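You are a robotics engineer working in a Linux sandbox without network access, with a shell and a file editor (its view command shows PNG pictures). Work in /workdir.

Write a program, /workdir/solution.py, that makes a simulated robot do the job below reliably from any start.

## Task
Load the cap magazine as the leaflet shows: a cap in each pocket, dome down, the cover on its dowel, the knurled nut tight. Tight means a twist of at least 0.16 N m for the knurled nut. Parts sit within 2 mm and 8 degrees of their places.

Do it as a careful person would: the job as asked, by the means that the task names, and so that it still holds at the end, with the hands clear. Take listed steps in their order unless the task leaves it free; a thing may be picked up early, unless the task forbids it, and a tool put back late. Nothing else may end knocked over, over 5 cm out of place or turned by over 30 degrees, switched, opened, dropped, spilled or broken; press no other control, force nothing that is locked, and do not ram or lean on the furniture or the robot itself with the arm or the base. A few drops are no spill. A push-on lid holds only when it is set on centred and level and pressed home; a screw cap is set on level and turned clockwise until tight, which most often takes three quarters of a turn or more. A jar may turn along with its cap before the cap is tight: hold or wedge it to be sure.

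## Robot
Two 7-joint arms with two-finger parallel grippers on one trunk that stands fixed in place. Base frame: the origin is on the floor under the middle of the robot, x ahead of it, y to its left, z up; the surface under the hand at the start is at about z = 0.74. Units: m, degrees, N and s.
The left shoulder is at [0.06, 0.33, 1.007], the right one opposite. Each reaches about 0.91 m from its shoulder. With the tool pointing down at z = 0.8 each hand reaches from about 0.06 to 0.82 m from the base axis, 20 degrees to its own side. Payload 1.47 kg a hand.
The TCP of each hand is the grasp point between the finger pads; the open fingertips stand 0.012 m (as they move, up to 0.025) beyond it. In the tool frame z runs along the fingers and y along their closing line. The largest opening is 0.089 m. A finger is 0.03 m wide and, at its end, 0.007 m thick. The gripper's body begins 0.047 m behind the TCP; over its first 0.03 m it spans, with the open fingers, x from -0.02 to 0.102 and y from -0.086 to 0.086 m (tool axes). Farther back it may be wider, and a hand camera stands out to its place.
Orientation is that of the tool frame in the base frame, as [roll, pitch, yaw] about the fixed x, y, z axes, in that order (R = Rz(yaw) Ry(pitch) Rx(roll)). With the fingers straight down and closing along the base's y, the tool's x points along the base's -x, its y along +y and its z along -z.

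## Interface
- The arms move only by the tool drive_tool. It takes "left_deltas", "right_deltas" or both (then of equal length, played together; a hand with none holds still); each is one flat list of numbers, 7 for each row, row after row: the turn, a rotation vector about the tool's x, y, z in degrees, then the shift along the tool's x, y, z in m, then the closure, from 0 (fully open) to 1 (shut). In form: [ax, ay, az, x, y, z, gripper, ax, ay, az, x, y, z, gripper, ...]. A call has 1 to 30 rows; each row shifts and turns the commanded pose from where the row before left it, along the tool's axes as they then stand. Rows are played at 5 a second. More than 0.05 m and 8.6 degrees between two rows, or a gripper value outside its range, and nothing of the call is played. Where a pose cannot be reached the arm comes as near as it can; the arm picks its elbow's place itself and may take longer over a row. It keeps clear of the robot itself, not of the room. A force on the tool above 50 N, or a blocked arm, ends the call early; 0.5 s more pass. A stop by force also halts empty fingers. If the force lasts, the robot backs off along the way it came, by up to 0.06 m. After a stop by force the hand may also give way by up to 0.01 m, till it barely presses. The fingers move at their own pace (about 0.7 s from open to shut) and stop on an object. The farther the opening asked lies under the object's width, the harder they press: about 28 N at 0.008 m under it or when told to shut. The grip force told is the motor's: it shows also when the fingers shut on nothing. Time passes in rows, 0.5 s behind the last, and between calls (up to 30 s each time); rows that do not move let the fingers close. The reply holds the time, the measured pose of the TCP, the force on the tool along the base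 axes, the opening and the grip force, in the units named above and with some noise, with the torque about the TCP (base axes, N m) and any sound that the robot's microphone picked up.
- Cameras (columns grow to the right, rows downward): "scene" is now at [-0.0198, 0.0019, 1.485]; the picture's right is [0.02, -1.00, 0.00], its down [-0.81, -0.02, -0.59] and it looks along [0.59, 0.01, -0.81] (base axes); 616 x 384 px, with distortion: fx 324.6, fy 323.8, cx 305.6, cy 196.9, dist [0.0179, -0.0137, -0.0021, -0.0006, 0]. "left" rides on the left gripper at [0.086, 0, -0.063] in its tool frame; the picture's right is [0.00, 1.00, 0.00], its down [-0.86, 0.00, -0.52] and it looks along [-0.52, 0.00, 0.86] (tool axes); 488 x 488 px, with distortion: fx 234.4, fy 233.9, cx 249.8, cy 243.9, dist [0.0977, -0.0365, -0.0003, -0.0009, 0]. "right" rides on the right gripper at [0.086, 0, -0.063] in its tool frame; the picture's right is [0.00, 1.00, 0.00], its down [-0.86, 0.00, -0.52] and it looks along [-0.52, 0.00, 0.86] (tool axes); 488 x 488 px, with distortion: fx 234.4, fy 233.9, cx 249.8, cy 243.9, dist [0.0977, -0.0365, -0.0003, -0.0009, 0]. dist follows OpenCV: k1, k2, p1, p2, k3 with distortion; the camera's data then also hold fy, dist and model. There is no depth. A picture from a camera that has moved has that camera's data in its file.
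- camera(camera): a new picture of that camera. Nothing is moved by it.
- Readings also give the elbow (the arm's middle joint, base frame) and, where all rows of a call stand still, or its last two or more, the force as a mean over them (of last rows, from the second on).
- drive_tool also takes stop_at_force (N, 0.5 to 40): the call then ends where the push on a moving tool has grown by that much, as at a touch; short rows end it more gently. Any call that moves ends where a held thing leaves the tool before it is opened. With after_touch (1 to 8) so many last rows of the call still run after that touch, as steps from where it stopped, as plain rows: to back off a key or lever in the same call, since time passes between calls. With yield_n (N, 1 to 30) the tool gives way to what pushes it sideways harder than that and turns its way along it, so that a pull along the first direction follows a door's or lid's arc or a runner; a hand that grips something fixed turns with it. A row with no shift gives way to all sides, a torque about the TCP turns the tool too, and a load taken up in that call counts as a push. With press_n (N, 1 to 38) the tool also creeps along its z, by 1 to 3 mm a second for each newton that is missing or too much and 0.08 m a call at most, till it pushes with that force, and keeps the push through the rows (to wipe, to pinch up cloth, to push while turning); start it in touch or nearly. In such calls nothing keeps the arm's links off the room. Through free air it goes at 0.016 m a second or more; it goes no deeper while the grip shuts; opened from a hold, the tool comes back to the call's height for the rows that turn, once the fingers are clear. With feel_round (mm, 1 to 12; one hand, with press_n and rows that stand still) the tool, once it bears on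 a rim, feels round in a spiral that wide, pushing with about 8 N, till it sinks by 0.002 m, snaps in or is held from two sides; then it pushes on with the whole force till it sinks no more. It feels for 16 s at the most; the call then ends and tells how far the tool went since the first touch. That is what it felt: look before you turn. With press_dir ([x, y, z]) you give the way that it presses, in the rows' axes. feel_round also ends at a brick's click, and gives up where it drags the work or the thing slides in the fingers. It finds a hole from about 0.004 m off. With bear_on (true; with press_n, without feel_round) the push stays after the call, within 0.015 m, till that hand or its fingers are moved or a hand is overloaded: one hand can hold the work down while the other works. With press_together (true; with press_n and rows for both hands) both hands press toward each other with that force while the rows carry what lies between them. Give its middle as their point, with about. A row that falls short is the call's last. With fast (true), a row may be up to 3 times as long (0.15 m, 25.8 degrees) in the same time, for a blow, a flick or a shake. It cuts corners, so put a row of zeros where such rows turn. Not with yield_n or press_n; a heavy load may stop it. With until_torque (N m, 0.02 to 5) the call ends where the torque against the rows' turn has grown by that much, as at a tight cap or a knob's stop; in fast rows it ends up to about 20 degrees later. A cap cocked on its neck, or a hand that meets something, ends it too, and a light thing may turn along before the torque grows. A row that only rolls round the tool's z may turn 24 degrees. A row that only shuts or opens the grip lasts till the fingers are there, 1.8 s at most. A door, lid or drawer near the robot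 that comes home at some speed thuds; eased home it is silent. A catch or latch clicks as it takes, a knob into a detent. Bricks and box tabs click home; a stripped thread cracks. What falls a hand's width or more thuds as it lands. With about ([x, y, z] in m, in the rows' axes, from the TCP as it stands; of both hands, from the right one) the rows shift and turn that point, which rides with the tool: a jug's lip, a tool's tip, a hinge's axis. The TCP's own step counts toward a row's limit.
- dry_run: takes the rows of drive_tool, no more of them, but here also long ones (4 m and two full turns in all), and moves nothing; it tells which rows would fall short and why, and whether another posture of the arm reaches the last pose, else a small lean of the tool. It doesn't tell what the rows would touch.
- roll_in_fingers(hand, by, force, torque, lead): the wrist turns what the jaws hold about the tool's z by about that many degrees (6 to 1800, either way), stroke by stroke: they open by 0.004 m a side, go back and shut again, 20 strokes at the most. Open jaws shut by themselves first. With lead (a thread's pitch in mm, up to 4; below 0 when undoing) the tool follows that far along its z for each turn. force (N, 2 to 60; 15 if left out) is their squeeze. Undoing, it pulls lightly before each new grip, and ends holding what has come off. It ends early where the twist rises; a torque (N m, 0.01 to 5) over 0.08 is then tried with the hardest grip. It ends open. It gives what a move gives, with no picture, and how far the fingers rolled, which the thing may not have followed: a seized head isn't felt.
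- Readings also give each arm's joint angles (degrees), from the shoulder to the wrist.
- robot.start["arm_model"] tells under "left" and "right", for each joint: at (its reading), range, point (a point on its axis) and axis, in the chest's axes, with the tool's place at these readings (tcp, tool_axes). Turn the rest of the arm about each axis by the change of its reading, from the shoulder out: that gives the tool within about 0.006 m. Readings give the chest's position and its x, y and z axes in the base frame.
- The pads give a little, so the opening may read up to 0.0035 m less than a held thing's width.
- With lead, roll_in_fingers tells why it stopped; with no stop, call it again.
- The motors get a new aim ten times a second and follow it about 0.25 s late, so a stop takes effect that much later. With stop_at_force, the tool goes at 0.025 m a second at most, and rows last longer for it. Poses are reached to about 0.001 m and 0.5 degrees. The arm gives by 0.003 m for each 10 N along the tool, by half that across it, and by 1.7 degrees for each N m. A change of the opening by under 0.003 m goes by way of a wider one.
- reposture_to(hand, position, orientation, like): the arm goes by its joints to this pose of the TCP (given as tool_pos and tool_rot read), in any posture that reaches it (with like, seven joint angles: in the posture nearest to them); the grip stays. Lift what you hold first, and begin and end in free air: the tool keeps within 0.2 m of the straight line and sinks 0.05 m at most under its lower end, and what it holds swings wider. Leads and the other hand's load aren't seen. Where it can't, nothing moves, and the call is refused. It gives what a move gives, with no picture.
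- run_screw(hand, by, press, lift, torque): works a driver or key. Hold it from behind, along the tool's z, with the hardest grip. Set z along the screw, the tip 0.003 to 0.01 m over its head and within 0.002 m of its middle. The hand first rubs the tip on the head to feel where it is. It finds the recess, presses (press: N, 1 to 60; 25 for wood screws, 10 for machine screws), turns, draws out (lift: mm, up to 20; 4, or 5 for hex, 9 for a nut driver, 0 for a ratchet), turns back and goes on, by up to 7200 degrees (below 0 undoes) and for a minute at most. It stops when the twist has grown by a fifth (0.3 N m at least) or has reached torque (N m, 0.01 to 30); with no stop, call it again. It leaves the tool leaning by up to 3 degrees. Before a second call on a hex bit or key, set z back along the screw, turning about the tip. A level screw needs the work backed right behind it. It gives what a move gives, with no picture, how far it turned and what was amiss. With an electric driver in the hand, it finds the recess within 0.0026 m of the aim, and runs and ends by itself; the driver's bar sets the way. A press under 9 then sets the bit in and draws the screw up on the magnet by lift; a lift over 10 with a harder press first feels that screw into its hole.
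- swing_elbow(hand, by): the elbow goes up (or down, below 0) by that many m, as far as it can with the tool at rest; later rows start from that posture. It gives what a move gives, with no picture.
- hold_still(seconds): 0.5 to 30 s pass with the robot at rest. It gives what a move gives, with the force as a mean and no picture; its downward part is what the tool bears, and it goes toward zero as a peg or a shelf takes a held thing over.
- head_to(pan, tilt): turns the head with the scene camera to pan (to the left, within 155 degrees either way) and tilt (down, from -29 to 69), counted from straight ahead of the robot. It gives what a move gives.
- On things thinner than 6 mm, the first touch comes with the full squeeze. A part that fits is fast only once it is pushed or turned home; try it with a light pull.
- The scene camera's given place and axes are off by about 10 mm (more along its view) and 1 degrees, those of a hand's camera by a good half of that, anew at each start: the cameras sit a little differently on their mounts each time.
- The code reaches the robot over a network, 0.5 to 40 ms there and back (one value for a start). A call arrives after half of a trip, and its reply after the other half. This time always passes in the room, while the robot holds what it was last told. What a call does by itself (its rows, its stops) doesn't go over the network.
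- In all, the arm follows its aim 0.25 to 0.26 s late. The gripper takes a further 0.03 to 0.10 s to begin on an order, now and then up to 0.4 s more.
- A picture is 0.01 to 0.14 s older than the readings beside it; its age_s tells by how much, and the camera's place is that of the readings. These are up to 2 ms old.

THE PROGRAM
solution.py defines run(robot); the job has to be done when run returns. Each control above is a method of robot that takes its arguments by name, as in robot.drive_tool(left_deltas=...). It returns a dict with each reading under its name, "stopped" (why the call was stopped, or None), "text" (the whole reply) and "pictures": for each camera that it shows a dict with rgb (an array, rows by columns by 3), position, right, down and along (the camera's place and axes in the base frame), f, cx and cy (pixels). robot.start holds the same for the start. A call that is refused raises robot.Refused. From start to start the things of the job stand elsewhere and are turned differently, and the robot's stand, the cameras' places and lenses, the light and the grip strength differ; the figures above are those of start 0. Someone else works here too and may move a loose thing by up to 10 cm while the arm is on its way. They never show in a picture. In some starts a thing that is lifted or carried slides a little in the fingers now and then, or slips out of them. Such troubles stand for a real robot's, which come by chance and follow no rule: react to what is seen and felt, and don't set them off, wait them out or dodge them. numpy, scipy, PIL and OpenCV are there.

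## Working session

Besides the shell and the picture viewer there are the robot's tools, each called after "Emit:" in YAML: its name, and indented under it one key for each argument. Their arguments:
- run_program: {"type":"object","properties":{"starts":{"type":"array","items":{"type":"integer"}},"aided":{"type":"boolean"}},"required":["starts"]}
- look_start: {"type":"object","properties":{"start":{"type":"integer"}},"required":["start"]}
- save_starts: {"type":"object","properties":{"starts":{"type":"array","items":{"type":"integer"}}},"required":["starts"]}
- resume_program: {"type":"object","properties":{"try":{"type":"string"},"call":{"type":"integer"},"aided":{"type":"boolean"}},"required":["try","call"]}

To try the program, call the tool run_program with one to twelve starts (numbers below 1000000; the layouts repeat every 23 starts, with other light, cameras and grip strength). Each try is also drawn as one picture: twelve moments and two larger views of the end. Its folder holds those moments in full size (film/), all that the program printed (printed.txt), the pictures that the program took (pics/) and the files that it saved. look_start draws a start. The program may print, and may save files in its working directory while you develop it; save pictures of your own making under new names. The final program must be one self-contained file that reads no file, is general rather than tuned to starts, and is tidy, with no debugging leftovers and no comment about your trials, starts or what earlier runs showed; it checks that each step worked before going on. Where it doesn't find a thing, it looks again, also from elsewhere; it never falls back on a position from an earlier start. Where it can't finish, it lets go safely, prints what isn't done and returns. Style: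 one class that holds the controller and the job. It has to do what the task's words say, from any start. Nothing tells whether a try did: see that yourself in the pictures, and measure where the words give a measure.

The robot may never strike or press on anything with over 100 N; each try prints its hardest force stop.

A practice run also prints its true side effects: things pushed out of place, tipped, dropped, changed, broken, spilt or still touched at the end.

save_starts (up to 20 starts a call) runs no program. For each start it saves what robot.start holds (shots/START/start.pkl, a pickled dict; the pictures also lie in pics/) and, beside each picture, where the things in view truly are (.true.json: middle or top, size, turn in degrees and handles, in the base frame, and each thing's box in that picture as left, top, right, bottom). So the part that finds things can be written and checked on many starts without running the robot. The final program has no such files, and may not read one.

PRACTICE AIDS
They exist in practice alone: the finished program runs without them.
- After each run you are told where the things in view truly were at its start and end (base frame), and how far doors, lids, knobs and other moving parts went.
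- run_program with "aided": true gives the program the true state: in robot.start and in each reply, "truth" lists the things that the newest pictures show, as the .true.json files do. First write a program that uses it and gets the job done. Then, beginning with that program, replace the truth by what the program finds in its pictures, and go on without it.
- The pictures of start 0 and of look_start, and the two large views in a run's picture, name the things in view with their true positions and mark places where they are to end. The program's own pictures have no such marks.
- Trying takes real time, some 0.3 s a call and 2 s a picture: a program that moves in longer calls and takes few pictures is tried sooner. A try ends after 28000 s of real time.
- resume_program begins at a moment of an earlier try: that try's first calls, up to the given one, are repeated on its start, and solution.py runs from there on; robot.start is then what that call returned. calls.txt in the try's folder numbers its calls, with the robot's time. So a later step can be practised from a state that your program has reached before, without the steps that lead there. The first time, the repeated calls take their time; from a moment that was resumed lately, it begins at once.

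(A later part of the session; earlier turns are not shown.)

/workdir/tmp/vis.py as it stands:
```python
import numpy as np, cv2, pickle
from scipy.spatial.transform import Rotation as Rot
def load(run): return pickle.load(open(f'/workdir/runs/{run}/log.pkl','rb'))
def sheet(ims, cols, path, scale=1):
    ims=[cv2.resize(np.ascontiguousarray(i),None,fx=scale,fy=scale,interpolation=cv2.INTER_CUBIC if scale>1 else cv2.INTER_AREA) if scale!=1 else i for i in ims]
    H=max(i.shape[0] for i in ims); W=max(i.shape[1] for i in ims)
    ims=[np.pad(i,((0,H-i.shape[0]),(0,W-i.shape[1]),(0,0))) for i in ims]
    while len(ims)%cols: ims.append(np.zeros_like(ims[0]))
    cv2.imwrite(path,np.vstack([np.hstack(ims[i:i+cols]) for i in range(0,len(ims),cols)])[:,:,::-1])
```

```bash
cd /workdir; cat src/3_parts.py
```

```text
    # ------------------------------------------------------------------ finding the parts

    def on_bench(self, point):
        """Whether a loose part can lie at the point: on the bench, before the leaflet."""
        x, y, _ = self.carry(np.linalg.inv(self.magazine), point)
        if self.leaflet is not None:
            behind, aside, _ = self.carry(np.linalg.inv(self.leaflet.pose), point)
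            if behind > 0 and abs(aside) < self.leaflet.half + 0.04:
                return False
        return -0.42 < x < 0.32 and abs(y) < 0.65

    def blob(self, view, pixels, rise):
        """A patch of pixels as a thing whose middle is that high over its ground: place and true area."""
        moments = cv2.moments(cv2.convexHull(pixels.astype(np.float32)))
        middle = np.array([moments['m10'], moments['m01']]) / moments['m00'] if moments['m00'] else pixels.mean(0)
        ray = self.on_level(view, middle, self.bench + rise + 0.002 * np.arange(34 * self.stock_taken, -1, -1))
        at = ray[np.argmax(ray[:, 2] - rise < self.ground(self.obstacles(loose=False), ray) + 0.001)]
        origin, axes = self.eye(view)
        depth = (at - origin) @ axes[:, 2]
        area = moments['m00'] * (1000 * depth / view.f) ** 2 * depth / np.linalg.norm(at - origin)
        colour = view.colour[pixels[:, 1], pixels[:, 0]].mean(0)
        return Record(at=at, area=area, colour=colour, pixel=middle, pixels=pixels)

    def blobs(self, view, mask, rise):
        """The patches of a mask that lie wholly in view, near enough and over the bench."""
        count, labels, boxes, _ = cv2.connectedComponentsWithStats(mask.astype(np.uint8))
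        found = []
        for label in range(1, count):
            left, top, width, tall, size = boxes[label]
            if size >= 10 and min(left, top) > 0 and left + width < mask.shape[1]:
                patch = labels[top:top + tall, left:left + width] == label
                found.append(self.blob(view, np.argwhere(patch)[:, ::-1] + [left, top], rise))
        return [blob for blob in found if self.on_bench(blob.at) and self.remoteness(view, blob.at) < 1]

    @staticmethod
    def remoteness(view, point):
        """Under 1 where a picture shows a point steeply enough to place it."""
        offset = view.position - point
        return np.hypot(*offset[:2]) / (0.12 + 0.9 * offset[2])

    def unexplained(self, view, mask, kind):
        """The mask without what the seated parts of a kind put into it."""
        circles = {'cap': ((0.0095, 0.012, (0, 0)), (0.0095, 0.024, (0, 0))),
                   'cover': ((0.0185, 0.003, (0, 0)), (0.0185, 0.017, (0, 0)))}[kind]
        mask = binary_fill_holes(mask).astype(np.uint8)
        for thing in self.seated.values():
            if thing.kind == kind:
                points = np.vstack([self.ring(radius, height, 16, middle) for radius, height, middle in circles])
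                pixels = np.round(self.project(view, self.carry(thing.pose, points))).astype(np.int32)
                cv2.fillConvexPoly(mask, cv2.convexHull(pixels), 0)
        return cv2.morphologyEx(mask, cv2.MORPH_OPEN, np.ones((3, 3)))

    def sightings(self, view):
        """The loose parts that a hand camera's picture shows: kind, middle, pixel and turn."""
        colour = cv2.GaussianBlur(view.colour, (0, 0), 0.7)
        warmth = self.warmth(colour)
        gold = colour[..., 1] - colour[..., 2] > 0.52 * (colour[..., 0] - colour[..., 2])
        found = []

        def note(kind, blob, turn=0.0):
            found.append(Record(kind=kind, at=blob.at, pixel=blob.pixel, turn=turn))

        blue = (warmth < -0.22) | (colour[..., 2] - colour[..., 0] > 0.55)
        for blob in self.blobs(view, blue, PARTS['rotor'].middle):
            if 4500 < blob.area < 12500 and blob.colour[2] > 0.7:
                note('rotor', blob)
        for blob in self.blobs(view, self.unexplained(view, (warmth > 0.15) & ~gold, 'cap'), PARTS['cap'].middle):
            if 100 < blob.area < 900 and blob.colour[1] - blob.colour[2] > 0.12 * (blob.colour[0] - blob.colour[2]):
                along = cv2.PCACompute(blob.pixels.astype(float), None)[1][0]
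                first = (blob.pixels - blob.pixel) @ along > 0
                for half in (first, ~first) if blob.area > 470 else (slice(None),):
                    note('cap', self.blob(view, blob.pixels[half], PARTS['cap'].middle))
        yellow = self.blobs(view, self.unexplained(view, (warmth > 0.2) & gold, 'cover'), PARTS['nut'].middle)
        bosses = sorted((blob for blob in yellow if 420 < blob.area < 1600),
                        key=lambda blob: -self.warmth(blob.colour))
        eyes = [blob for blob in yellow if 90 < blob.area < 420]
        for boss in bosses:
            ways = [self.on_level(view, eye.pixel, boss.at[2] - 0.0055) - boss.at for eye in eyes]
            ways = [way for way in ways if abs(np.hypot(*way[:2]) - DOWEL_AT) < 0.008]
            if ways and 'cover' not in self.seated and not any(seen.kind == 'cover' for seen in found):
                note('cover', boss, np.arctan2(ways[0][1], ways[0][0]))
            elif self.warmth(boss.colour) < 0.56 or boss.colour[0] < 1.7:
                note('nut', boss)
        wanted = {self.kind_for(place) for step in STEPS for place in step if place not in self.seated}
        return [seen for seen in found if seen.kind in wanted]

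    def update(self, view, keep=None):
        """Brings the loose parts up to date with a picture; gives the numbers of those it shows."""
        fresh, shown = dict(enumerate(self.sightings(view))), set()
        pairs = []
        for (index, seen), thing in product(fresh.items(), self.loose.values()):
            middle = self.middle_of(thing)
            shift = self.on_level(view, seen.pixel, middle[2]) - middle
            if np.linalg.norm(shift) < (0.035 if thing.kind == 'rotor' else 0.015):
                pairs.append((seen.kind != thing.kind, np.linalg.norm(shift), index, thing.number, shift))
        for mistaken, gap, index, number, shift in sorted(pairs, key=lambda pair: pair[:2]):
            thing = self.loose[number]
            if index in fresh and number not in shown and (not mistaken or thing.kind == 'cover'):
                seen = fresh.pop(index)
                shown.add(number)
                if gap > 0.003 and not mistaken:
                    thing.pose = self.shifted(thing.pose, shift)
                if seen.kind == 'cover' and abs(self.wrap(seen.turn - self.turn_of(thing.pose))) > 0.07:
                    thing.pose = thing.pose @ self.pose(turn=seen.turn - self.turn_of(thing.pose))
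        for thing in list(self.loose.values()):
            middle = self.middle_of(thing)
            if thing.number not in shown and thing is not keep and self.remoteness(view, middle) < 0.75 \
                    and self.in_view(view, self.outline(thing), 0.004).all() \
                    and not self.behind_dish(view, [middle], 0.08, 0.075)[0]:
                del self.loose[thing.number]
        for seen in fresh.values():
            self.numbered += 1
            pose = self.pose(seen.at - [0, 0, PARTS[seen.kind].middle], seen.turn)
            self.loose[self.numbered] = Record(number=self.numbered, kind=seen.kind, pose=pose,
                                               doubt=self.stock_taken, failures=[])
            shown.add(self.numbered)
        return shown

    def pocket_turn(self, view, pose):
        """Turns a rotor's rough pose till its pockets lie on the dark spots of the picture."""
        points = self.ring(POCKET_AT, DISC_TOP, 96)
        column, row = self.project(view, self.carry(pose, points)).T
        blue = map_coordinates(view.layers[BLUE], [row, column], order=1)
        seen = self.in_view(view, self.carry(pose, points))
        wave = ((blue - np.median(blue)) * seen * np.exp(8j * np.arctan2(points[:, 1], points[:, 0]))).sum()
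        return pose @ self.pose(turn=np.angle(wave) / 8)

    def pin_turn(self, views, pose):
        """Turns a rotor's pose by whole pockets, so that its two pin holes lie on its y axis."""
        def darkness(view, turn):
            turned, levels = pose @ self.pose(turn=turn), []
            for radius in (0.0012, 0.0048):
                ring = self.ring(radius, DISC_TOP, 12, (0, PIN_AT))
                points = self.carry(turned, ring)
                free = ~self.behind(view, turned, ring, 0.015, 0.03) & self.in_view(view, points)
                if free.sum() < 7:
                    return 0.0
                column, row = self.project(view, points[free]).T
                levels.append(np.median(map_coordinates(view.colour.sum(2), [row, column], order=1)))
            return np.log((levels[1] + 0.1) / (levels[0] + 0.1))

        def evidence(turn):
            return 0.2 * (turn == 0) + sum(darkness(view, turn + half) for view in views for half in (0, np.pi))

        return pose @ self.pose(turn=max(np.radians([0, 45, -45, 90]), key=evidence))

    def measure(self, thing, views):
        """Refines where a part lies and how it is turned; gives how well its edges match."""
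        rough = self.pocket_turn(views[-1], thing.pose) if thing.kind == 'rotor' else thing.pose
        part = PARTS[thing.kind]
        toppled = part.round and thing.pose[2, 2] < 0.99

        def place(values):
            turn = values[3] if toppled or not part.round else 0
            return self.shifted(self.swung(rough, [0, 0, turn], part.middle), values[:3])

        values, matched = self.fit(thing.kind, views, place, [0.005, 0.005, 0.0002, 0.1], (7, 4, 2.5, 2), toppled)
        thing.pose = self.pin_turn(views, place(values)) if thing.kind == 'rotor' else place(values)
        return matched

    def rest(self, thing):
        """Squares a part that lies nearly flat or upright, and sets it on what it nearly touches;
        tells how far its lowest point is from that."""
        lean, toward = self.lean_of(thing.pose)
        square = np.round(lean / (np.pi / 2)) * np.pi / 2
        if abs(lean - square) < np.radians(10 if PARTS[thing.kind].round else 2.5):
            axis = [np.sin(square) * np.cos(toward), np.sin(square) * np.sin(toward), np.cos(square)]
            thing.pose = self.aligned(thing.pose, axis, PARTS[thing.kind].middle)
        lowest = self.outline(thing)[:, 2].min()
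        gap = min(self.footing(thing) - lowest, self.bench - lowest, key=abs)
        if abs(gap) < 0.0025:
            thing.pose = self.raised(thing.pose, gap)
        return abs(gap)

    def mouth(self, view, pose):
        """How much brighter a cap's rim shows than its bore; nought where the mouth faces away."""
        if self.facing(view, pose) < 0.35:
            return 0.0
        rings = [self.carry(pose, self.ring(radius, PARTS['cap'].band[1], 24)) for radius in (0.007, 0.0048)]
        rim, bore = (map_coordinates(view.colour[..., 0], self.project(view, ring).T[::-1], order=1) for ring in rings)
        return np.clip(np.median(np.log((rim + 0.05) / (bore + 0.05))), -1, 1)

    def orient(self, thing, views):
        """Fits a part that may lie any way round, and at any height; gives how well it matches."""
        part, results = PARTS[thing.kind], []
        rough = self.pocket_turn(views[-1], thing.pose) if thing.kind == 'rotor' else thing.pose
        leans = ((0, 1), (45, 4), (90, 8), (135, 4), (180, 1)) if part.round else ((0, 1), (15, 4))

        def place(start, values):
            return self.shifted(self.swung(start, values[3:], part.middle), values[:3])

        for lean, count in leans:
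            for axis in self.ring(np.sin(np.radians(lean - 0.1)), np.cos(np.radians(lean - 0.1)), count):
                placed = partial(place, self.aligned(rough, axis, part.middle))
                values, matched = self.fit(thing.kind, views, placed, [0.005, 0.005, 0.008, 0.3, 0.3, 0.3],
                                           (10, 6, 4, 2.5, 2), part.round)
                thing.pose = placed(values)
                oddities = int(self.rest(thing) > 0.0025) + int(0.01 < abs(thing.pose[2, 2]) < 0.999)
                hollow = np.mean([self.mouth(view, thing.pose) for view in views]) if thing.kind == 'cap' else 0
                results.append((matched + 0.2 * hollow - 0.07 * oddities, matched, thing.pose))
        _, matched, thing.pose = max(results, key=lambda result: result[0])
        if thing.kind == 'rotor':
            thing.pose = self.pin_turn(views, thing.pose)
        return matched

    def inspect(self, thing):
        """Views a part from three sides to learn how it lies; it may be gone, or in its place."""
        hand = self.nearer_hand(self.middle_of(thing))
        near = self.distance(hand, self.middle_of(thing)) < 0.64
        views, shown = [], False
        for roll, tilt in ((0, 0), (70, 0), (-70, 0)) if near else ((0, 30), (55, 52), (-55, 52)):
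            distance = 0.165 if PARTS[thing.kind].round else 0.22
            views.append(self.look_at(hand, self.middle_of(thing), distance, roll, tilt))
            shown |= thing.number in self.update(views[-1], keep=thing)
        matched = self.orient(thing, views)
        thing.doubt = False
        middle = self.middle_of(thing)
        twin = any(other is not thing and np.linalg.norm(self.middle_of(other) - middle) < 0.011
                   for other in (*self.loose.values(), *self.seated.values()))
        if twin or (matched < 0.45 and not shown):
            del self.loose[thing.number]
            return
        for place in self.open_places(thing.kind):
            change = np.linalg.inv(self.seat(place)) @ thing.pose
            turned = {'rotor': abs(change[0, 0]), 'cover': change[0, 0]}.get(thing.kind, 1)
            if np.linalg.norm(change[:3, 3]) < 0.003 and min(change[2, 2], turned) > 0.99 \
                    and (place != 'nut' or self.nut_tight):
                self.take_as_seated(thing, place)

    def open_places(self, kind):
        return [place for step in STEPS for place in step if place not in self.seated and self.kind_for(place) == kind]

    def take_as_seated(self, thing, place):
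        thing.pose = self.seat(place)
        self.seated[place] = self.loose.pop(thing.number)

    def sits(self, place, view):
        """Whether the picture shows the right part down on its seat in the magazine."""
        kind, seat = self.kind_for(place), self.seat(place)
        values, matched = self.fit(kind, [view], lambda values: seat @ self.pose(values[:3], values[3]),
                                   [0.0004, 0.0004, 0.002, 0.02], (5, 3, 2))
        return matched > 0.45 and np.abs(values[:3]).max() < (0.003 if kind == 'cap' else 0.002)

    def search(self, kind):
        """Looks over the bench till a part of that kind is known: as at first, then from elsewhere."""
        others = ((0.14, 0.06), (0.12, 0.33), (-0.08, 0.45), (-0.17, 0.05))
        for arguments, hand in product(((), (others, 0.27)), HANDS):
            for view in self.survey(hand, *arguments):
                self.update(view)
            if any(thing.kind == kind for thing in self.loose.values()):
                return
        raise RuntimeError('no %s was found' % kind)
```

```bash
cd /workdir; cat src/4_plan.py
```

```text
    # ------------------------------------------------------------------ planning grips

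    def pinch(self, thing, heading, tilt, end_tilt, floors, offset):
        """Finds where a part lies best between the fingers, at least offset off their middle, if they
        must stay above one floor as they grip it, and above another, counted from its lowest point,
        once the tool has gone over to end_tilt. Gives None where they would not get hold of it.
        span: the room that it takes between them before they square it; width: afterwards."""
        part, axes = PARTS[thing.kind], self.attitude(heading, tilt)
        axis = thing.pose[:3, 2] @ axes
        endwise = abs(axis[1]) > ENDWISE
        level, width = (part.band[1] / 2, part.band[1]) if endwise else (np.mean(part.band), part.width)
        middle = self.carry(thing.pose, [0, 0, level])
        outline = (self.outline(thing) - middle) @ axes
        depth = -(outline @ [np.sin(end_tilt), 0, -np.cos(end_tilt)]).min()
        aside, inside = np.mgrid[-0.022:0.0221:0.0005, -0.012:0.016:0.00025]
        along = np.linspace(-0.5, 0.5, 9)[:, None, None] * np.ptp(part.band)
        overlap = np.minimum(0.5 * (FINGER_HALF - np.abs(aside + along * axis[0])), inside - along * axis[2])
        hold = np.clip(overlap, 0, 0.006).mean(0) * (aside * offset >= offset ** 2)
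        for angle, room in ((tilt, middle[2] - floors[0]), (end_tilt, depth - floors[1])):
            hold *= FINGER_HALF * abs(np.sin(angle)) + aside * np.sin(angle) + inside * np.cos(angle) < room + 1e-5
        best = np.argmax(hold - 0.01 * np.abs(aside) - 0.001 * inside)
        if hold.flat[best] < 0.0006:
            return None
        low, high = (outline[:, 1].min(), outline[:, 1].max()) if part.round else (-width / 2, width / 2)
        return Record(heading=heading - self.lean_of(thing.pose)[1], tilt=tilt, end_tilt=end_tilt, level=level,
                      width=width, span=max(width, round(high - low, 3)), hold=hold.flat[best],
                      at=[aside.flat[best], -(low + high) / 2, self.tip_length(width) - inside.flat[best]])

    def grips(self, thing, leans, floor, cramped):
        """The grips from which a turn about the closing line leaves a part at one of the leans;
        for a cramped place also those that take it askew or with the edge of the fingers."""
        lean, toward = self.lean_of(thing.pose)
        axis = thing.pose[:3, 2]
        floors = max(self.footing(thing), self.outline(thing)[:, 2].min()) + FINGER_GAP, floor
        for heading in toward + np.radians(np.arange(0, 360, 15)):
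            ahead, across, upward = axis @ self.pose(turn=heading)[:3, :3]
            if 0.07 < abs(across) < 0.99 and not (cramped and PARTS[thing.kind].round):
                continue
            if abs(across) > ENDWISE:
                turns = [0.0] * (90 in leans)
            else:
                turns = self.wrap(np.arctan2(ahead, upward) - np.radians(leans))
            for turn, tilt, offset in product(turns, GRIP_TILTS, GRIP_OFFSETS if cramped else (0,)):
                if GRIP_TILTS[0] - 0.02 < tilt + turn < GRIP_TILTS[-1] + 0.02:
                    grip = self.pinch(thing, heading, tilt, tilt + turn, floors, offset)
                    if grip:
                        yield grip

    def grip_pose(self, thing, grip):
        axes = self.attitude(self.lean_of(thing.pose)[1] + grip.heading, grip.tilt)
        return self.pose(self.carry(thing.pose, [0, 0, grip.level]) - axes @ grip.at, axes=axes)

    def gripped(self, thing, grip, tool):
        """A part's pose in the tool frame, once the fingers have centred and squared it."""
        in_tool = np.linalg.inv(tool) @ thing.pose
        axis = in_tool[:3, 2] * ([0, 1, 0] if abs(in_tool[1, 2]) > ENDWISE else [1, 0, 1])
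        in_tool = self.aligned(in_tool, axis / np.linalg.norm(axis), grip.level)
        return self.shifted(in_tool, [0, -self.carry(in_tool, [0, 0, grip.level])[1], 0])

    def effort(self, hand, tool, opening, blocks):
        """How awkward a pose is, with the way down to it from above; infinite if it cannot be had."""
        spare, bend, turn = self.posture(hand, tool)
        spare = min(spare, self.posture(hand, self.raised(tool, 0.05))[0])
        if spare < 0.012 or bend < np.radians(16) or abs(turn) > np.radians(160):
            return np.inf
        points = self.carry(tool, self.gripper_points(opening))
        room = self.clearance(blocks, points)
        if room < 0.0008 or points[:, 2].min() < self.bench + 0.0005 \
                or np.abs(points[:, 1] - self.magazine[1, 3]).max() > 0.7:
            return np.inf
        return 0.006 / room + 0.03 / min(spare, 0.1) + 0.15 * turn ** 2

    def plan(self, thing, goals, leans, floor, cramped):
        """The easiest hand, grip and goal that take a part straight to one of the goals."""
        blocks, options = self.obstacles(thing), []
        for grip, hand in product(self.grips(thing, leans, floor, cramped), HANDS):
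            tool = self.grip_pose(thing, grip)
            cost, play = min((self.effort(hand, tool, grip.span + play, blocks) + extra, play)
                             for play, extra in ((0.012, 0), (0.005, 4)))
            cost += 3 * abs(grip.tilt) + 0.001 / grip.hold + 600 * (grip.span - grip.width)
            cost += 0.4 * (hand in self.parked)
            cost += 3 * sum(other == hand and np.abs(failed - tool)[:3, :3].max() < 0.3
                            for other, failed in thing.failures)
            options.append(Record(cost=cost, hand=hand, grip=grip, play=play, tool=tool))
        best, least, tried = None, np.inf, set()
        for option in sorted(options, key=lambda option: option.cost):
            hand, grip = option.hand, option.grip
            style = hand, grip.tilt, round(grip.end_tilt, 1), grip.width
            if option.cost + 0.6 >= least:
                break
            if style in tried and PARTS[thing.kind].round:
                continue
            tried.add(style)
            in_tool = self.gripped(thing, grip, option.tool)
            for goal in goals(hand, grip, in_tool):
                tool = goal.pose @ np.linalg.inv(in_tool)
                cost = option.cost + goal.cost + self.effort(hand, tool, grip.width + goal.play, blocks)
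                if cost < least:
                    best, least, option.goal = option, cost, goal
        return best

    def seat_goals(self, places, hand, grip, in_tool):
        """The ways to put a held part into the magazine. entry: the height from which it is guided;
        press: how much lower it is driven; enough: the height under which it is in."""
        def headed(pose, heading):
            tool = pose @ np.linalg.inv(in_tool)
            return pose @ self.pose(turn=heading - self.angles_of(tool)[0])

        for place in places:
            seat = self.seat(place)
            goal = partial(Record, place=place, cost=0, play=0.0045)
            if place in ('rotor', 'cover'):
                for turn in (0, np.pi) if place == 'rotor' else (0,):
                    yield goal(pose=seat @ self.pose(turn=turn), entry=SPINDLE_TOP - SEAT_HEIGHTS[place],
                               press=0.001, enough=0.002)
            elif place == 'nut':
                for roll in np.radians([0, -45, 45]) if abs(grip.end_tilt) < 0.01 else ():
                    pose = self.raised(self.magazine, SPINDLE_TOP - 0.002)
                    yield goal(pose=headed(pose, self.bearing(hand, seat[:3, 3]) + roll), entry=0.002,
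                               press=0.002, enough=0.001)
            else:
                lowest = self.carry(np.linalg.inv(in_tool), self.gripper_points(grip.width))[:, 2].min()
                lift = max(0.0005, DISC_TOP + 0.002 - lowest)
                for across in np.radians([90, -90, 80, -80, 100, -100]):
                    heading = self.turn_of(seat) + POCKET_ANGLES[place] + across
                    yield goal(pose=headed(self.raised(seat, lift), heading), entry=DISC_TOP - lift,
                               press=0.0, enough=0.006 - lift)

    def free_spots(self, thing):
        """Places on open bench to set a part down and take it anew."""
        radius = np.hypot(*self.part_points(thing.kind)[:, :2].T).max() + 0.035
        spots = np.mgrid[0.36:0.7:0.04, -0.44:0.45:0.04, self.bench:1:1].reshape(3, -1).T
        spots = spots[self.beside(self.obstacles(thing), spots).min(0) > radius]
        home = min(HANDS, key=lambda hand: self.distance(hand, self.magazine[:3, 3]))
        spots = [spot for spot in spots if thing.kind == 'cap' or self.distance(home, spot) < 0.62]
        return sorted(spots, key=lambda spot: np.linalg.norm(spot - thing.pose[:3, 3]))

    def bench_goals(self, thing, spots, hand, grip, in_tool):
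        """The ways to set a held part down; one that stays on its side is laid across the arm."""
        spots = [spot for spot in spots if 0.36 < self.distance(hand, spot) < (0.58 if thing.kind == 'cap' else 0.65)]
        for spot, roll in product(spots[:24], np.radians([0, -45, 45, -90, 90])):
            bearing = self.bearing(hand, spot)
            axes = self.attitude(bearing + roll, grip.end_tilt) @ in_tool[:3, :3]
            if abs(axes[:2, 2] @ [np.cos(bearing), np.sin(bearing)]) < 0.5:
                pose = self.pose(spot - [0, 0, (self.part_points(thing.kind) @ axes[2]).min()], axes=axes)
                yield Record(place='bench', pose=pose, play=0.012, cost=3 * np.linalg.norm(spot - thing.pose[:3, 3]))

    def choose(self, places):
        """A part for the places and its next move: into the magazine, or else to the open bench,
        stood upright if that can be done, or else a quarter turn nearer to that."""
        kind = self.kind_for(places[0])
        part = PARTS[kind]
        things = sorted((thing for thing in self.loose.values() if thing.kind == kind), key=lambda thing: (
            len(thing.failures) // 2, self.middle_of(thing)[2] < self.bench + DISH_FLOOR, thing.pose[2, 2] < 0.99))
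        for thing in things:
            aside = partial(self.bench_goals, thing, self.free_spots(thing))
            ends = ((0,), (90, -90), (180,)) if part.round else ((0,),)
            stages = [(partial(self.seat_goals, places), (0,), part.floor, False)]
            stages += [(aside, leans, FINGER_GAP if part.round else part.floor, cramped)
                       for cramped, leans in product((False, True), ends)]
            for stage in stages:
                plan = self.plan(thing, *stage)
                if plan:
                    return thing, plan
        return things[0], None
```

```bash
cd /workdir; cat src/5_job.py
```

```text
    # ------------------------------------------------------------------ handling

    def holds(self):
        return self.held.grip.width - 0.0045 < self.opening(self.held.hand) < self.held.grip.span + 0.002

    def held_pose(self):
        return self.tool(self.held.hand) @ self.held.in_tool

    def tool_for(self, pose):
        return pose @ np.linalg.inv(self.held.in_tool)

    def on_thread(self, thing):
        x, y, z = self.carry(np.linalg.inv(self.magazine), thing.pose[:3, 3])
        return thing.kind == 'nut' and np.hypot(x, y) < 0.005 and z > SEAT_HEIGHTS['nut'] - 0.003

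    def approach(self, thing, plan):
        """Looks at a part twice on the way down to it; tells whether it lies as planned."""
        hand, grip, planned, views = plan.hand, plan.grip, thing.pose.copy(), []
        for opening, back, above in ((FULL_OPENING, 0.03, 0.03), (grip.span + plan.play, 0.0, 0.0)):
            self.set_fingers(hand, opening)
            tool = self.over(thing, grip, 0.016 + above)
            if not self.travel(hand, self.within_reach(hand, self.shifted(tool, -back * tool[:3, 2]), 0.008)):
                return False
            views.append(self.look(hand))
            if len(views) == 1:
                self.update(views[0], keep=thing)
            matched = self.measure(thing, views[-1:])
            change = np.linalg.inv(planned) @ thing.pose
            if matched < 0.45 - 0.04 * min(len(thing.failures), 4) or np.linalg.norm(change[:3, 3]) > 0.015:
                thing.pose, thing.doubt = planned, True
                return False
            if Rotation.from_matrix(change[:3, :3]).magnitude() > np.radians(10):
                return False
        first = thing.pose.copy()
        if self.measure(thing, views) < 0.45 or np.linalg.norm((thing.pose - first)[:3, 3]) > 0.001:
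            thing.pose = first
        fingers = self.carry(self.grip_pose(thing, grip), self.gripper_points(grip.span + plan.play))
        return self.clearance(self.obstacles(thing), fingers) > 0

    def over(self, thing, grip, gap):
        """The gripping pose, raised till the fingers end that far above the part."""
        tool = self.grip_pose(thing, grip)
        lowest = self.carry(tool, self.gripper_points(grip.width))[:, 2].min()
        return self.raised(tool, self.outline(thing)[:, 2].max() - lowest + gap)

    def pick(self, thing, plan):
        """Grips a part and lifts it; tells whether it was gripped."""
        hand, grip = plan.hand, plan.grip
        if not self.approach(thing, plan):
            return False
        tool, over = self.grip_pose(thing, grip), self.over(thing, grip, 0.004)
        self.settle(hand, over, 0.001)
        if not self.move(hand, tool, step=0.005, stop_at_force=5) and self.settle(hand, tool, 0.0008):
            self.set_fingers(hand, 0)
            self.held = Record(hand=hand, thing=thing, grip=grip, in_tool=self.gripped(thing, grip, self.tool(hand)))
            if self.holds() and (not self.on_thread(thing) or self.unscrew()):
                self.rise(hand, 0.032, 0.008, stop_at_force=25)
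                return True
            self.held = None
            self.set_fingers(hand, max(self.opening(hand) + 0.004, grip.span + plan.play))
        self.move(hand, self.raised(over, 0.01), step=0.007)
        thing.doubt = True
        return False

    def let_go(self, play):
        """Opens the fingers a little and draws them up off the part."""
        hand, thing = self.held.hand, self.held.thing
        thing.pose = self.held_pose()
        self.set_fingers(hand, max(self.held.grip.width, self.opening(hand)) + play)
        self.held = None
        self.rise(hand, 0.05 if thing.kind == 'rotor' else 0.035, 0.007)

    def check_hold(self):
        """Measures how the part sits in the fingers now, as it may have slid or swung."""
        held, view = self.held, self.look(self.held.hand)
        part, start = PARTS[held.thing.kind], held.in_tool

        def in_tool(values):
            swung = self.swung(start @ self.pose(turn=values[4]), [0, values[3], 0], held.grip.level)
            return self.shifted(swung, values[:3] @ view.tool[:3, :3])

        values, matched = self.fit(held.thing.kind, [view], lambda values: view.tool @ in_tool(values),
                                   [0.0006, 0.0006, 0.002, 0.03, 0.03], (9, 5, 3, 2))
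        if matched > 0.4 and (not part.round or np.linalg.norm(values[:3]) > 0.0016 or abs(values[3]) > 0.08):
            held.in_tool = in_tool(values)

    def put_in(self, goal):
        """Carries the held part over its goal and lowers it; tells whether it went all the way."""
        hand, entry = self.held.hand, self.raised(goal.pose, goal.entry + 0.003)
        if not (self.holds() and self.travel(hand, self.tool_for(self.raised(entry, 0.012))) and self.holds()):
            return False
        self.check_hold()
        if goal.place == 'nut' and (np.abs(self.held.in_tool[0, 2:]) > [0.08, 0.002]).any():
            return False
        self.settle(hand, self.tool_for(entry))
        for _ in range(4):
            way = (self.held_pose() - goal.pose)[2, 3] + goal.press
            self.rise(hand, -way, 0.003, stop_at_force=10)
            if not self.holds():
                return False
            if (self.held_pose() - goal.pose)[2, 3] < goal.enough:
                return True
            self.ask('drive_tool', **{hand + '_deltas': ([0.0] * 6 + [self.closure[hand]]) * 2},
                     press_n=8, feel_round=3, press_dir=(-self.tool(hand)[2, :3]).tolist())
        self.move(hand, self.tool_for(entry), step=0.005, stop_at_force=25)
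        return False

    def put_down(self, goal):
        """Sets the held part on the bench; tells whether it got there in the fingers."""
        hand, thing = self.held.hand, self.held.thing
        if not (self.holds() and self.travel(hand, self.tool_for(self.raised(goal.pose, 0.012))) and self.holds()):
            return False
        self.settle(hand, self.tool_for(self.raised(goal.pose, 0.007)))
        self.rise(hand, (goal.pose - self.held_pose())[2, 3] - 0.0005, 0.002, stop_at_force=3)
        if not self.holds():
            return False
        self.let_go(goal.play)
        thing.doubt = self.rest(thing) > 0.0025
        return True

    def put_aside(self):
        """Frees the hand: sets its part on open bench, or looks where it fell."""
        hand, thing, blocks = self.held.hand, self.held.thing, self.obstacles(self.held.thing)
        goals = self.bench_goals(thing, self.free_spots(thing), hand, self.held.grip, self.held.in_tool)
        goals = sorted(goals, key=lambda goal: goal.cost + self.effort(
            hand, self.tool_for(goal.pose), self.held.grip.width + goal.play, blocks))
        if any(self.put_down(goal) for goal in goals[:3]):
            return
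        if self.holds():
            self.rise(hand, self.bench - self.tool(hand)[2, 3], 0.005, stop_at_force=3)
            self.let_go(0.012)
            thing.doubt = True
            return
        self.held, self.caps_counted = None, False
        del self.loose[thing.number]
        for x, y, _ in (self.tool(hand)[:3, 3], thing.pose[:3, 3]):
            self.update(self.look_at(hand, [x, y, self.bench], 0.28))

    def roll(self, by, **options):
        hand = self.held.hand
        reply = self.ask('roll_in_fingers', hand=hand, by=by, lead=THREAD_PITCH * np.sign(by), **options)
        self.closure[hand] = float(np.clip(1 - self.opening(hand) / FULL_OPENING, 0, 1))
        return reply['stopped'] or ''

    def tighten(self):
        """Runs the nut down till it takes the torque, lets go and unwinds the wrist."""
        hand, stopped = self.held.hand, ''
        for _ in range(6):
            stopped = self.roll(1440, force=20, torque=NUT_TORQUE)
            if stopped or (self.held_pose() - self.seat('nut'))[2, 3] < -0.003:
                break
        self.nut_tight = 'rose to the torque' in stopped
        self.let_go(0.009)
        step = self.pose(turn=np.radians(self.now[hand + '_joint angles'][6]) / 12)
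        self.move(hand, *(self.tool(hand) @ np.linalg.matrix_power(step, count) for count in range(1, 7)))

    def unscrew(self):
        """Takes a nut that did not seat off the thread again; tells whether it is free and held."""
        self.nut_tight = False
        for _ in range(5):
            self.roll(-1440, force=40)
            if self.holds():
                self.set_fingers(self.held.hand, 0)
                return True
        return False

    # ------------------------------------------------------------------ the job

    def take_stock(self):
        for hand in HANDS:
            self.park(hand)
        self.find_magazine()
        self.magazine = self.calibrate('right')
        views = self.survey('right')
        self.arm_offset['left'] = (self.magazine - self.calibrate('left'))[:3, 3]
        views += self.survey('left')
        self.spot_furniture(views)
        for view in views:
            for number in self.update(view):
                if self.loose[number].kind == 'rotor':
                    self.measure(self.loose[number], [view])
        self.stock_taken = True

    def count_caps(self):
        """Checks every pocket from above; a cap that does not sit is a loose part again."""
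        middle = self.carry(self.magazine, [0, 0, DISH_RIM])
        view = self.look_at(self.nearer_hand(middle), middle, 0.18)
        for pocket in range(len(POCKET_ANGLES)):
            if not self.sits(pocket, view):
                thing = self.seated.pop(pocket)
                thing.doubt, self.loose[thing.number] = True, thing
        self.caps_counted = True

    def load(self, places):
        """Moves a part into one of the places, or to where it can be gripped better."""
        thing, plan = self.choose(places)
        if plan is None:
            thing.doubt = True
            thing.failures.append((None, np.eye(4)))
        elif not self.pick(thing, plan):
            thing.failures.append((plan.hand, plan.tool))
        elif plan.goal.place == 'bench':
            self.put_down(plan.goal)
        elif self.put_in(plan.goal):
            if thing.kind == 'nut':
                self.tighten()
            else:
                self.let_go(plan.goal.play)
            if self.sits(plan.goal.place, self.look(plan.hand)) and (thing.kind != 'nut' or self.nut_tight):
                self.take_as_seated(thing, plan.goal.place)
            else:
                thing.doubt = True
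            self.caps_counted &= thing.kind != 'cap'
        if len(thing.failures) > 8:
            raise RuntimeError('the %s could not be gripped' % thing.kind)

    def missing(self):
        """The open places of the leaflet's first unfinished step."""
        steps = ([place for place in step if place not in self.seated] for step in STEPS)
        return next(filter(None, steps), [])

    def advance(self):
        """Does the next thing that the job needs."""
        places, kinds = self.missing(), [thing.kind for thing in self.loose.values()]
        doubtful = [thing for thing in self.loose.values() if thing.doubt and self.open_places(thing.kind)]
        if self.held:
            self.put_aside()
        elif doubtful:
            self.inspect(doubtful[0])
        elif places == ['cover'] and not self.caps_counted:
            self.count_caps()
        elif self.kind_for(places[0]) not in kinds:
            self.search(self.kind_for(places[0]))
        else:
            self.load(places)

    def work(self):
        self.take_stock()
        for _ in range(150):
            if not self.missing():
                return
            self.advance()
        raise RuntimeError('too many tries went wrong')

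    def withdraw(self):
        if self.held:
            self.put_aside()
        for hand in HANDS:
            self.park(hand)

    def run(self):
        trouble = None
        for stage in (self.work, self.withdraw):
            try:
                stage()
            except (RuntimeError, self.robot.Refused) as error:
                trouble = trouble or error
        undone = [self.kind_for(place) for step in STEPS for place in step if place not in self.seated]
        if undone:
            print('Not done (%s): %s' % (trouble, ', '.join('%d %s' % (undone.count(kind), kind)
                                                            for kind in PARTS if kind in undone)))


def run(robot):
    MagazineLoader(robot).run()
```

```bash
cd /workdir; cat tail.py; cat tmp/dev.py
```

```text
# ---- development logging
import pickle, time, traceback
np.set_printoptions(suppress=True, precision=3, linewidth=200)
DROPS = {}      # development: how many carries of each kind are let fall on purpose
SEED = 0
DROP_RANGE = (0.0, 0.13)


def brief(thing):
    lean, toward = MagazineLoader.lean_of(thing.pose)
    mid = MagazineLoader.carry(thing.pose, [0, 0, PARTS[thing.kind].middle])
    return '%s#%d(%.1f %.1f %.1f lean %.0f to %.0f turn %.0f%s)' % (thing.kind, thing.number, *mid * 1000, np.degrees(lean), np.degrees(toward), np.degrees(MagazineLoader.turn_of(thing.pose)), ' ?' * bool(thing.doubt))


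class Dev(MagazineLoader):
    def __init__(self, robot):
        super().__init__(robot)
        self.log, self.calls, self.t0, self.lines, self.lastfit, self.carries = [], 0, time.time(), [], None, 0

    def ask(self, control, **arguments):
        reply = super().ask(control, **arguments)
        self.calls += 1
        odd = {k: v for k, v in reply.items() if not k.startswith(('left', 'right', 'chest', 'head', 'text', 'truth', 'clock', 'pictures', 'stopped', 'taken'))}
        if odd or reply.get('stopped'):
            self.note('reply', control, (reply.get('stopped') or '')[:110], odd, arguments.get('stop_at_force', ''))
        return reply

    def note(self, *a):
        self.lines.append(' '.join(str(x) for x in (self.calls, len(self.log), self.now['clock'], *a)))

    def look(self, camera):
        view = super().look(camera)
        stack = [f.name for f in traceback.extract_stack()[-9:-1]]
        stack = [n for k, n in enumerate(stack) if n not in stack[k + 1:]][-3:]
        state = {k: v for k, v in self.__dict__.items() if k not in ('robot', 'log', 'lines')}
        state['now'] = {k: v for k, v in self.now.items() if k not in ('pictures', 'arm_model', 'text')}
        self.log.append(dict(cam=camera, stack=stack, pic=self.now['pictures'][camera], state=pickle.dumps(state)))
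        return view

    def fit(self, *a, **k):
        self.lastfit = super().fit(*a, **k)
        return self.lastfit

    def fitted(self):
        return self.lastfit[0] * 1000, round(self.lastfit[1], 2)

    def calibrate(self, hand):
        pose = super().calibrate(hand)
        self.note('calib', hand, pose[:3, 3] * 1000, np.degrees(self.turn_of(pose)).round(2), self.mount_error[hand] * 1000, round(self.lastfit[1], 2))
        return pose

    def take_stock(self):
        super().take_stock()
        self.note('tray', self.tray and (self.tray.pose[:2, 3], self.tray.half), 'leaflet', self.leaflet and (self.leaflet.pose[:2, 3], np.degrees(self.turn_of(self.leaflet.pose)).round(), round(self.leaflet.half, 3)))
        self.note('things', len(self.loose), [(t.kind, *t.pose[:2, 3].round(3).tolist()) for t in self.loose.values()])

    def update(self, view, keep=None):
        before = dict(self.loose)
        shown = super().update(view, keep)
        if self.stock_taken and set(before) != set(self.loose):
            self.note('update new', [brief(t) for n, t in self.loose.items() if n not in before], 'gone', [brief(t) for n, t in before.items() if n not in self.loose])
        return shown

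    def measure(self, thing, views):
        m = super().measure(thing, views)
        if m < 0.55 or thing.pose[2, 2] < 0.99: self.note('measure', len(views), brief(thing), round(m, 2))
        return m

    def orient(self, thing, views):
        m = super().orient(thing, views)
        self.note('orient', brief(thing), round(m, 2))
        return m

    def choose(self, places):
        t = time.process_time()
        thing, plan = super().choose(places)
        if plan: self.note('plan', brief(thing), plan.hand, np.degrees([self.angles_of(plan.tool)[0], plan.grip.tilt, plan.grip.end_tilt]).round(), 'at', np.array(plan.grip.at) * 1000, 'span', plan.grip.span, 'play', plan.play, '->', plan.goal.place, plan.goal.pose[:2, 3], 'cost %.1f cpu %.1f' % (plan.cost, time.process_time() - t))
        else: self.note('NO PLAN', brief(thing))
        return thing, plan

    def pick(self, thing, plan):
        ok = super().pick(thing, plan)
        if not ok: self.note('PICK FAILED', brief(thing), self.opening(plan.hand))
        return ok

    def check_hold(self):
        before = self.held.in_tool
        super().check_hold()
        self.note('hold', self.held.thing.kind, *self.fitted(), 'adopted' * (self.held.in_tool is not before))

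    def put_in(self, goal):
        self.carries += 1
        kind = self.held.thing.kind
        if not hasattr(self, 'rng'): self.rng, self.drops = np.random.default_rng(SEED + int(self.magazine[1, 3] * 1e7) % 100000), dict(DROPS)
        if self.drops.get(kind) and self.holds() and self.rng.random() < (0.6 if kind == 'cap' else 1):
            self.drops[kind] -= 1
            hand, start = self.held.hand, self.held_pose()
            if kind == 'cap':
                r, a = self.rng.uniform(0.02, 0.10), self.rng.uniform(0, 6.28)
                at = self.carry(self.magazine, [r * np.cos(a), r * np.sin(a), 0.075])
            else:
                way = start[:3, 3] - self.magazine[:3, 3]
                at = self.magazine[:3, 3] + way / np.linalg.norm(way) * self.rng.uniform(*DROP_RANGE)
                at[2] = self.bench + 0.06
            tool = self.tool_for(self.pose(at, axes=goal.pose[:3, :3]))
            points = np.vstack([self.gripper_points(0.03), self.carry(self.held.in_tool, self.part_points(kind))])
            self.travel(hand, self.within_reach(hand, self.clear_above(tool, points, self.obstacles(self.held.thing))))
            self.note('DROPPED ON PURPOSE', kind, (self.held_pose() - self.magazine)[:3, 3] * 1000)
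            self.set_fingers(hand, self.held.grip.width + 0.012)
            self.set_fingers(hand, 0)
        ok = super().put_in(goal)
        self.note('put_in' if ok else 'PUT FAILED', goal.place, (self.held_pose() - goal.pose)[:3, 3] * 1000, self.opening(self.held.hand))
        return ok

    def put_down(self, goal):
        thing = self.held.thing
        if not self.holds(): return False
        ok = super().put_down(goal)
        self.note('put_down' if ok else 'PUT DOWN FAILED', brief(thing))
        return ok

    def sits(self, place, view):
        ok = super().sits(place, view)
        self.note('sits' if ok else 'NOT SEATED', place, *self.fitted())
        return ok

    def take_as_seated(self, thing, place):
        if traceback.extract_stack()[-2].name == 'inspect': self.note('CLAIMED', place)
        super().take_as_seated(thing, place)

    def search(self, kind):
        self.note('SEARCH', kind)
        super().search(kind)


def run(robot):
    job = Dev(robot)
    try:
        job.run()
    except BaseException:
        job.lines.append(traceback.format_exc())
        print(traceback.format_exc()[-600:])
    for k in range(0, len(job.log), 40): pickle.dump(job.log[k:k + 40], open('log%d.pkl' % (k // 40), 'wb'))
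    open('notes.txt', 'w').write('\n'.join(job.lines) + '\n')
    print('real', round(time.time() - job.t0), 'pics', len(job.log))
import sys, pickle, types, os
sys.path.insert(0,'/workdir'); sys.path.insert(0,'/workdir/tmp')
import numpy as np, cv2, glob
import core
from core import Record, PARTS
from vis import sheet
np.set_printoptions(suppress=True, precision=3, linewidth=200)
def load(run):
    d=f'/workdir/runs/{run}'
    if not os.path.exists(d): d=glob.glob(d+'*')[0]
    return [e for f in sorted(glob.glob(d+'/log*.pkl')) for e in pickle.load(open(f,'rb'))]
def runs(*pre):
    return [os.path.basename(d) for p in pre for d in sorted(glob.glob(f'/workdir/runs/{p}*')) if glob.glob(d+'/log*.pkl')]
class Fake:
    start={}
    def camera(s,camera): return {'pictures':{camera:s.pic}}
def restore(j,blob,cam):
    st=pickle.loads(blob)
    if 'things' in st:      # old layout
        m=st.pop('magazine'); j.magazine=m.get(cam,None) if m else None
        if j.magazine is None and m: j.magazine=m['right']
        things=st.pop('things'); held=st.pop('held'); filled=st.pop('filled'); rotor=st.pop('rotor'); cov=st.pop('covered')
        j.loose={}; j.seated={}
        for n,t in enumerate(things): j.loose[n+1]=Record(number=n+1,kind=t.kind,pose=t.pose,doubt=False,failures=[])
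        j.numbered=50; j.stock_taken=bool(things)
        for k,p in enumerate(list(filled)+['rotor']*(rotor is not None)+['cover']*cov): j.seated[p]=Record(number=20+k,kind=j.kind_for(p),pose=j.seat(p),doubt=False,failures=[])
        if st['leaflet'] is not None: st['leaflet'].pose[2,3]=j.bench
        for h,hd in held.items(): j.held=Record(hand=h,thing=Record(number=0,kind=hd.thing.kind,pose=hd.thing.pose),in_tool=hd.in_tool,grip=Record(level=np.mean(PARTS[hd.thing.kind].band),width=PARTS[hd.thing.kind].width))
    j.__dict__.update(st)
def at(L,i,state=None,cls=None):
    """job in the state at picture `state` (default i), and the view of picture i"""
    f=Fake(); j=(cls or core.MagazineLoader)(f); restore(j,L[i]['state'],L[i]['cam']); f.pic=L[i]['pic']
    v=j.look(L[i]['cam'])
    if state is not None: restore(j,L[state]['state'],L[i]['cam'])
    return j,v
def brief(thing):
    M=core.MagazineLoader
    lean, toward = M.lean_of(thing.pose); mid = M.carry(thing.pose, [0, 0, PARTS[thing.kind].middle])
    return '%s#%d(%.1f %.1f %.1f lean %.0f to %.0f turn %.0f%s)' % (thing.kind, thing.number, *mid * 1000, np.degrees(lean), np.degrees(toward), np.degrees(M.turn_of(thing.pose)), ' ?' * bool(thing.doubt))
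def overlay(j,v,items,k=3,box=None,pad=25,whole=False,size=None):
    im=cv2.resize(v.rgb,None,fx=k,fy=k,interpolation=cv2.INTER_CUBIC); allp=[]
    for kind,pose in items:
        p,n,_=j.edges_of(kind,v,pose,whole); uv=j.project(v,j.carry(pose,p)) if len(p) else np.zeros((0,2)); allp.append(j.project(v,j.carry(pose,j.part_points(kind))))
        for u in uv: cv2.circle(im,tuple(np.round((u+.5)*k-.5).astype(int)),1,(0,255,0),-1)
    if box is None:
        uv=np.vstack(allp); c=(uv.min(0)+uv.max(0))/2; h=np.ptp(uv,axis=0).max()/2+pad; box=np.clip([*(c-h),*(c+h)],0,488).astype(int)
    im=im[box[1]*k:box[3]*k,box[0]*k:box[2]*k]
    return cv2.resize(im,(size,size),interpolation=cv2.INTER_AREA) if size and im.size else im
```

```bash
cd /workdir; sed -n 300,409p src/1_head.py; echo -------; sed -n 1,75p src/2_see.py
```

```text
        return 0.649 - span, np.arccos(forearm @ along), np.arctan2(out @ tool[:3, 1], out @ tool[:3, 0])

    def within_reach(self, hand, tool, spare=0.02):
        """The pose, drawn toward the shoulder as far as the arm needs."""
        bearing = self.bearing(hand, tool[:3, 3])
        for _ in range(60):
            if self.posture(hand, tool)[0] >= spare:
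                break
            tool = self.shifted(tool, [-0.005 * np.cos(bearing), -0.005 * np.sin(bearing), 0])
        return tool

    def between(self, hand, start, end, step, turn=np.radians(7.5)):
        """Poses along a straight move that turns the way the wrist joint allows."""
        angles = []
        for tool in (start, end):
            bearing = self.bearing(hand, tool[:3, 3] - 0.247 * tool[:3, 2])
            heading, tilt, bank = self.angles_of(tool)
            angles.append(np.array([bearing + self.wrap(heading - bearing), tilt, bank]))
        shift, change = end[:3, 3] - start[:3, 3], angles[1] - angles[0]
        if abs(self.wrap(change[0])) < 0.3:
            change[0] = self.wrap(change[0])
        count = int(max(np.linalg.norm(shift) / step, np.linalg.norm(change) / turn)) + 1
        return [self.pose(start[:3, 3] + shift * share, axes=self.attitude(*(angles[0] + change * share)))
                for share in np.arange(1, count + 1) / count]

    def move(self, hand, *targets, step=0.036, rest=0, **options):
        """Drives through the targets; tells why the arm stopped, or None."""
        self.parked.discard(hand)
        last, rows = self.tool(hand), []
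        for target in targets:
            for tool in self.between(hand, last, target, step):
                change = np.linalg.inv(last) @ tool
                turn = Rotation.from_matrix(change[:3, :3]).as_rotvec(degrees=True)
                rows.append([*turn, *change[:3, 3], self.closure[hand]])
                last = tool
        rows += [[0.0] * 6 + [self.closure[hand]]] * rest
        for first in range(0, len(rows), 30):
            deltas = [float(value) for row in rows[first:first + 30] for value in row]
            stopped = self.ask('drive_tool', **{hand + '_deltas': deltas}, **options)['stopped']
            if stopped:
                return stopped
        return None

    def rise(self, hand, height, step, **options):
        return self.move(hand, self.raised(self.tool(hand), height), step=step, **options)

    def miss(self, hand, target):
        """The tool's distance from a pose, a degree counted as 2 mm."""
        change = np.linalg.inv(self.tool(hand)) @ target
        return max(np.linalg.norm(change[:3, 3]), Rotation.from_matrix(change[:3, :3]).magnitude() * 0.115)

    def settle(self, hand, target, within=0.0005):
        for _ in range(5):
            if self.miss(hand, target) < within:
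                break
            self.move(hand, target, step=0.01)
        return self.miss(hand, target) < 0.002

    def set_fingers(self, hand, opening):
        closure = float(np.clip(1 - opening / FULL_OPENING, 0, 1))
        if closure != self.closure[hand]:
            self.closure[hand] = closure
            self.ask('drive_tool', **{hand + '_deltas': [0.0] * 6 + [closure]})

    def park(self, hand):
        """Stands the arm aside, elbow up and last joint in the middle of its range."""
        if hand in self.parked:
            return
        position = [0.38, 0.47 * SIDE[hand], 1.03]
        rest = self.pose(position, axes=self.attitude(self.bearing(hand, position)))
        if self.magazine is not None:
            self.go_over(hand, rest)
        try:
            self.ask('reposture_to', hand=hand, position=position, like=[-20.0, -20.0, 0.0, 120.0, 0.0, 70.0, 0.0],
                     orientation=Rotation.from_matrix(rest[:3, :3]).as_euler('xyz', degrees=True).tolist())
        except self.robot.Refused:
            self.move(hand, rest)
        self.parked.add(hand)

    def go_over(self, hand, target):
        """Goes up, across and down to the target, no higher than what stands between asks for."""
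        start, points = self.tool(hand), self.gripper_points(round(max(self.opening(hand), 0.016), 3))
        if self.held:
            points = np.vstack([points, self.carry(self.held.in_tool, self.part_points(self.held.thing.kind))])
        blocks = self.obstacles(self.held and self.held.thing)
        corners, way = [target], [start]
        if self.miss(hand, target) > 0.1:
            for index, end in enumerate((start, target)):
                heading, tilt, _ = self.angles_of(end)
                if tilt > np.radians(34):
                    eased = self.pose(end[:3, 3], axes=self.attitude(heading, np.radians(25)))
                    corners.insert(-1 if index else 0, self.within_reach(hand, eased))
        for corner in corners:
            way += self.between(hand, way[-1], corner, 0.025, np.radians(7))
        way = [self.clear_above(self.within_reach(hand, tool, 0.005), points, blocks) for tool in way]
        steps = np.arange(len(way))
        heights = np.array([tool[2, 3] for tool in way])
        heights = (heights - 0.024 * np.abs(steps[:, None] - steps)).max(1)
        way = [self.within_reach(hand, self.raised(tool, height - tool[2, 3]), 0.004)
               for tool, height in zip(way, heights)]
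        return self.move(hand, *way, target, rest=1)

    def travel(self, hand, target):
        """Parks the other arm and brings this one to the target; tells whether it got there."""
        self.park(HANDS[1 - HANDS.index(hand)])
        stopped = self.go_over(hand, target)
        if not stopped and self.miss(hand, target) > 0.004:
            stopped = self.move(hand, target, rest=1)
        return not stopped and self.miss(hand, target) < 0.006

-------
    # ------------------------------------------------------------------ the cameras

    def look(self, camera):
        picture = self.ask('camera', camera=camera)['pictures'][camera]
        view = Record(camera=camera, **picture)
        left, _, right = np.linalg.svd(np.array([view.right, view.down, view.along]).T)
        view.axes, view.boxes = left @ right, None
        rgb = view.rgb.astype(np.float32)
        if camera in HANDS:
            view.position = view.position + self.arm_offset[camera]
            self.bias[camera] += view.position - self.carry(self.tool(camera), CAMERA_MOUNT)
            view.tool, view.boxes = self.tool(camera), self.gripper_boxes(self.opening(camera))
        if camera not in self.bench_colour:
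            grid = np.mgrid[0.3:0.8:0.01, -0.4:0.4:0.01, BENCH_GUESS:1:1].reshape(3, -1).T
            column, row = np.round(self.project(view, grid[self.in_view(view, grid)])).astype(int).T
            self.bench_colour[camera] = np.median(rgb[row, column], 0)
        view.colour = rgb / self.bench_colour[camera]
        warm = view.colour[..., 0] - view.colour[..., 2]
        tinted = 2 * np.clip(self.warmth(view.colour), 0, 0.3) + 0.25 * np.clip(warm, 0, 1.2)
        view.layers = np.stack([warm, -warm, tinted])
        return view

    def look_at(self, hand, point, distance, roll=0, tilt=30):
        """A picture by a hand's camera, aimed at a point from that far; the angles are in degrees."""
        axes = self.attitude(self.bearing(hand, point) + np.radians(roll), np.radians(tilt))
        camera = np.asarray(point) - distance * axes @ [-0.52, 0, 0.854]
        tool = self.within_reach(hand, self.pose(camera - axes @ CAMERA_MOUNT, axes=axes))
        self.set_fingers(hand, FULL_OPENING)
        self.travel(hand, self.clear_above(tool, self.gripper_points(FULL_OPENING), self.obstacles()))
        return self.look(hand)

    def eye(self, view):
        error = self.mount_error[view.camera]
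        return view.position + view.axes @ error[:3], view.axes @ cv2.Rodrigues(error[3:])[0]

    def project(self, view, points):
        origin, axes = self.eye(view)
        seen = (np.atleast_2d(points) - origin) @ axes
        x, y = np.clip(seen[:, :2] / np.maximum(seen[:, 2:], 1e-6), -1.3, 1.3).T
        k1, k2, p1, p2, k3 = view.dist
        square = x * x + y * y
        gain = 1 + square * (k1 + square * (k2 + square * k3))
        return np.stack([view.f * (x * gain + 2 * p1 * x * y + p2 * (square + 2 * x * x)) + view.cx,
                         view.fy * (y * gain + p1 * (square + 2 * y * y) + 2 * p2 * x * y) + view.cy], 1)

    def on_level(self, view, pixel, height):
        """Where the ray through a pixel comes to a height, or to each of several."""
        origin, axes = self.eye(view)
        lens = np.array([[view.f, 0, view.cx], [0, view.fy, view.cy], [0, 0, 1]])
        flat = cv2.undistortPoints(np.array(pixel, float).reshape(1, 1, 2), lens, np.array(view.dist, float))
        ray = axes @ [*flat[0, 0], 1]
        return origin + np.multiply.outer((height - origin[2]) / min(ray[2], -1e-3), ray)

    def in_view(self, view, points, margin=0.001):
        """Which points lie in the picture and are not behind the camera's own hand."""
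        points = np.atleast_2d(points)
        pixels = self.project(view, points)
        seen = ((pixels > 4) & (pixels < np.array(view.rgb.shape[1::-1]) - 5)).all(1)
        if view.boxes is not None:
            to_tool = np.linalg.inv(view.tool)
            origin = self.carry(to_tool, self.eye(view)[0])
            rays = self.carry(to_tool, points) - origin + 1e-9
            for low, high in view.boxes[1:]:
                first, second = (low - margin - origin) / rays, (high + margin - origin) / rays
                enter, leave = np.minimum(first, second).max(1), np.maximum(first, second).min(1)
                seen &= (enter > np.minimum(leave, 1)) | (leave < 0)
        return seen

    def behind(self, view, pose, points, radius, height):
        """Which points of a frame are hidden by a boss of that size on its axis."""
        origin = self.carry(np.linalg.inv(pose), self.eye(view)[0])
        rise = (height - points[:, 2:]) / (origin[2] - points[:, 2:])
        ways = points + (origin - points) * rise * np.linspace(0, 1, 5)[:, None, None]
        return (np.hypot(ways[..., 0], ways[..., 1]) < radius).any(0) & (points[:, 2] < height)
```

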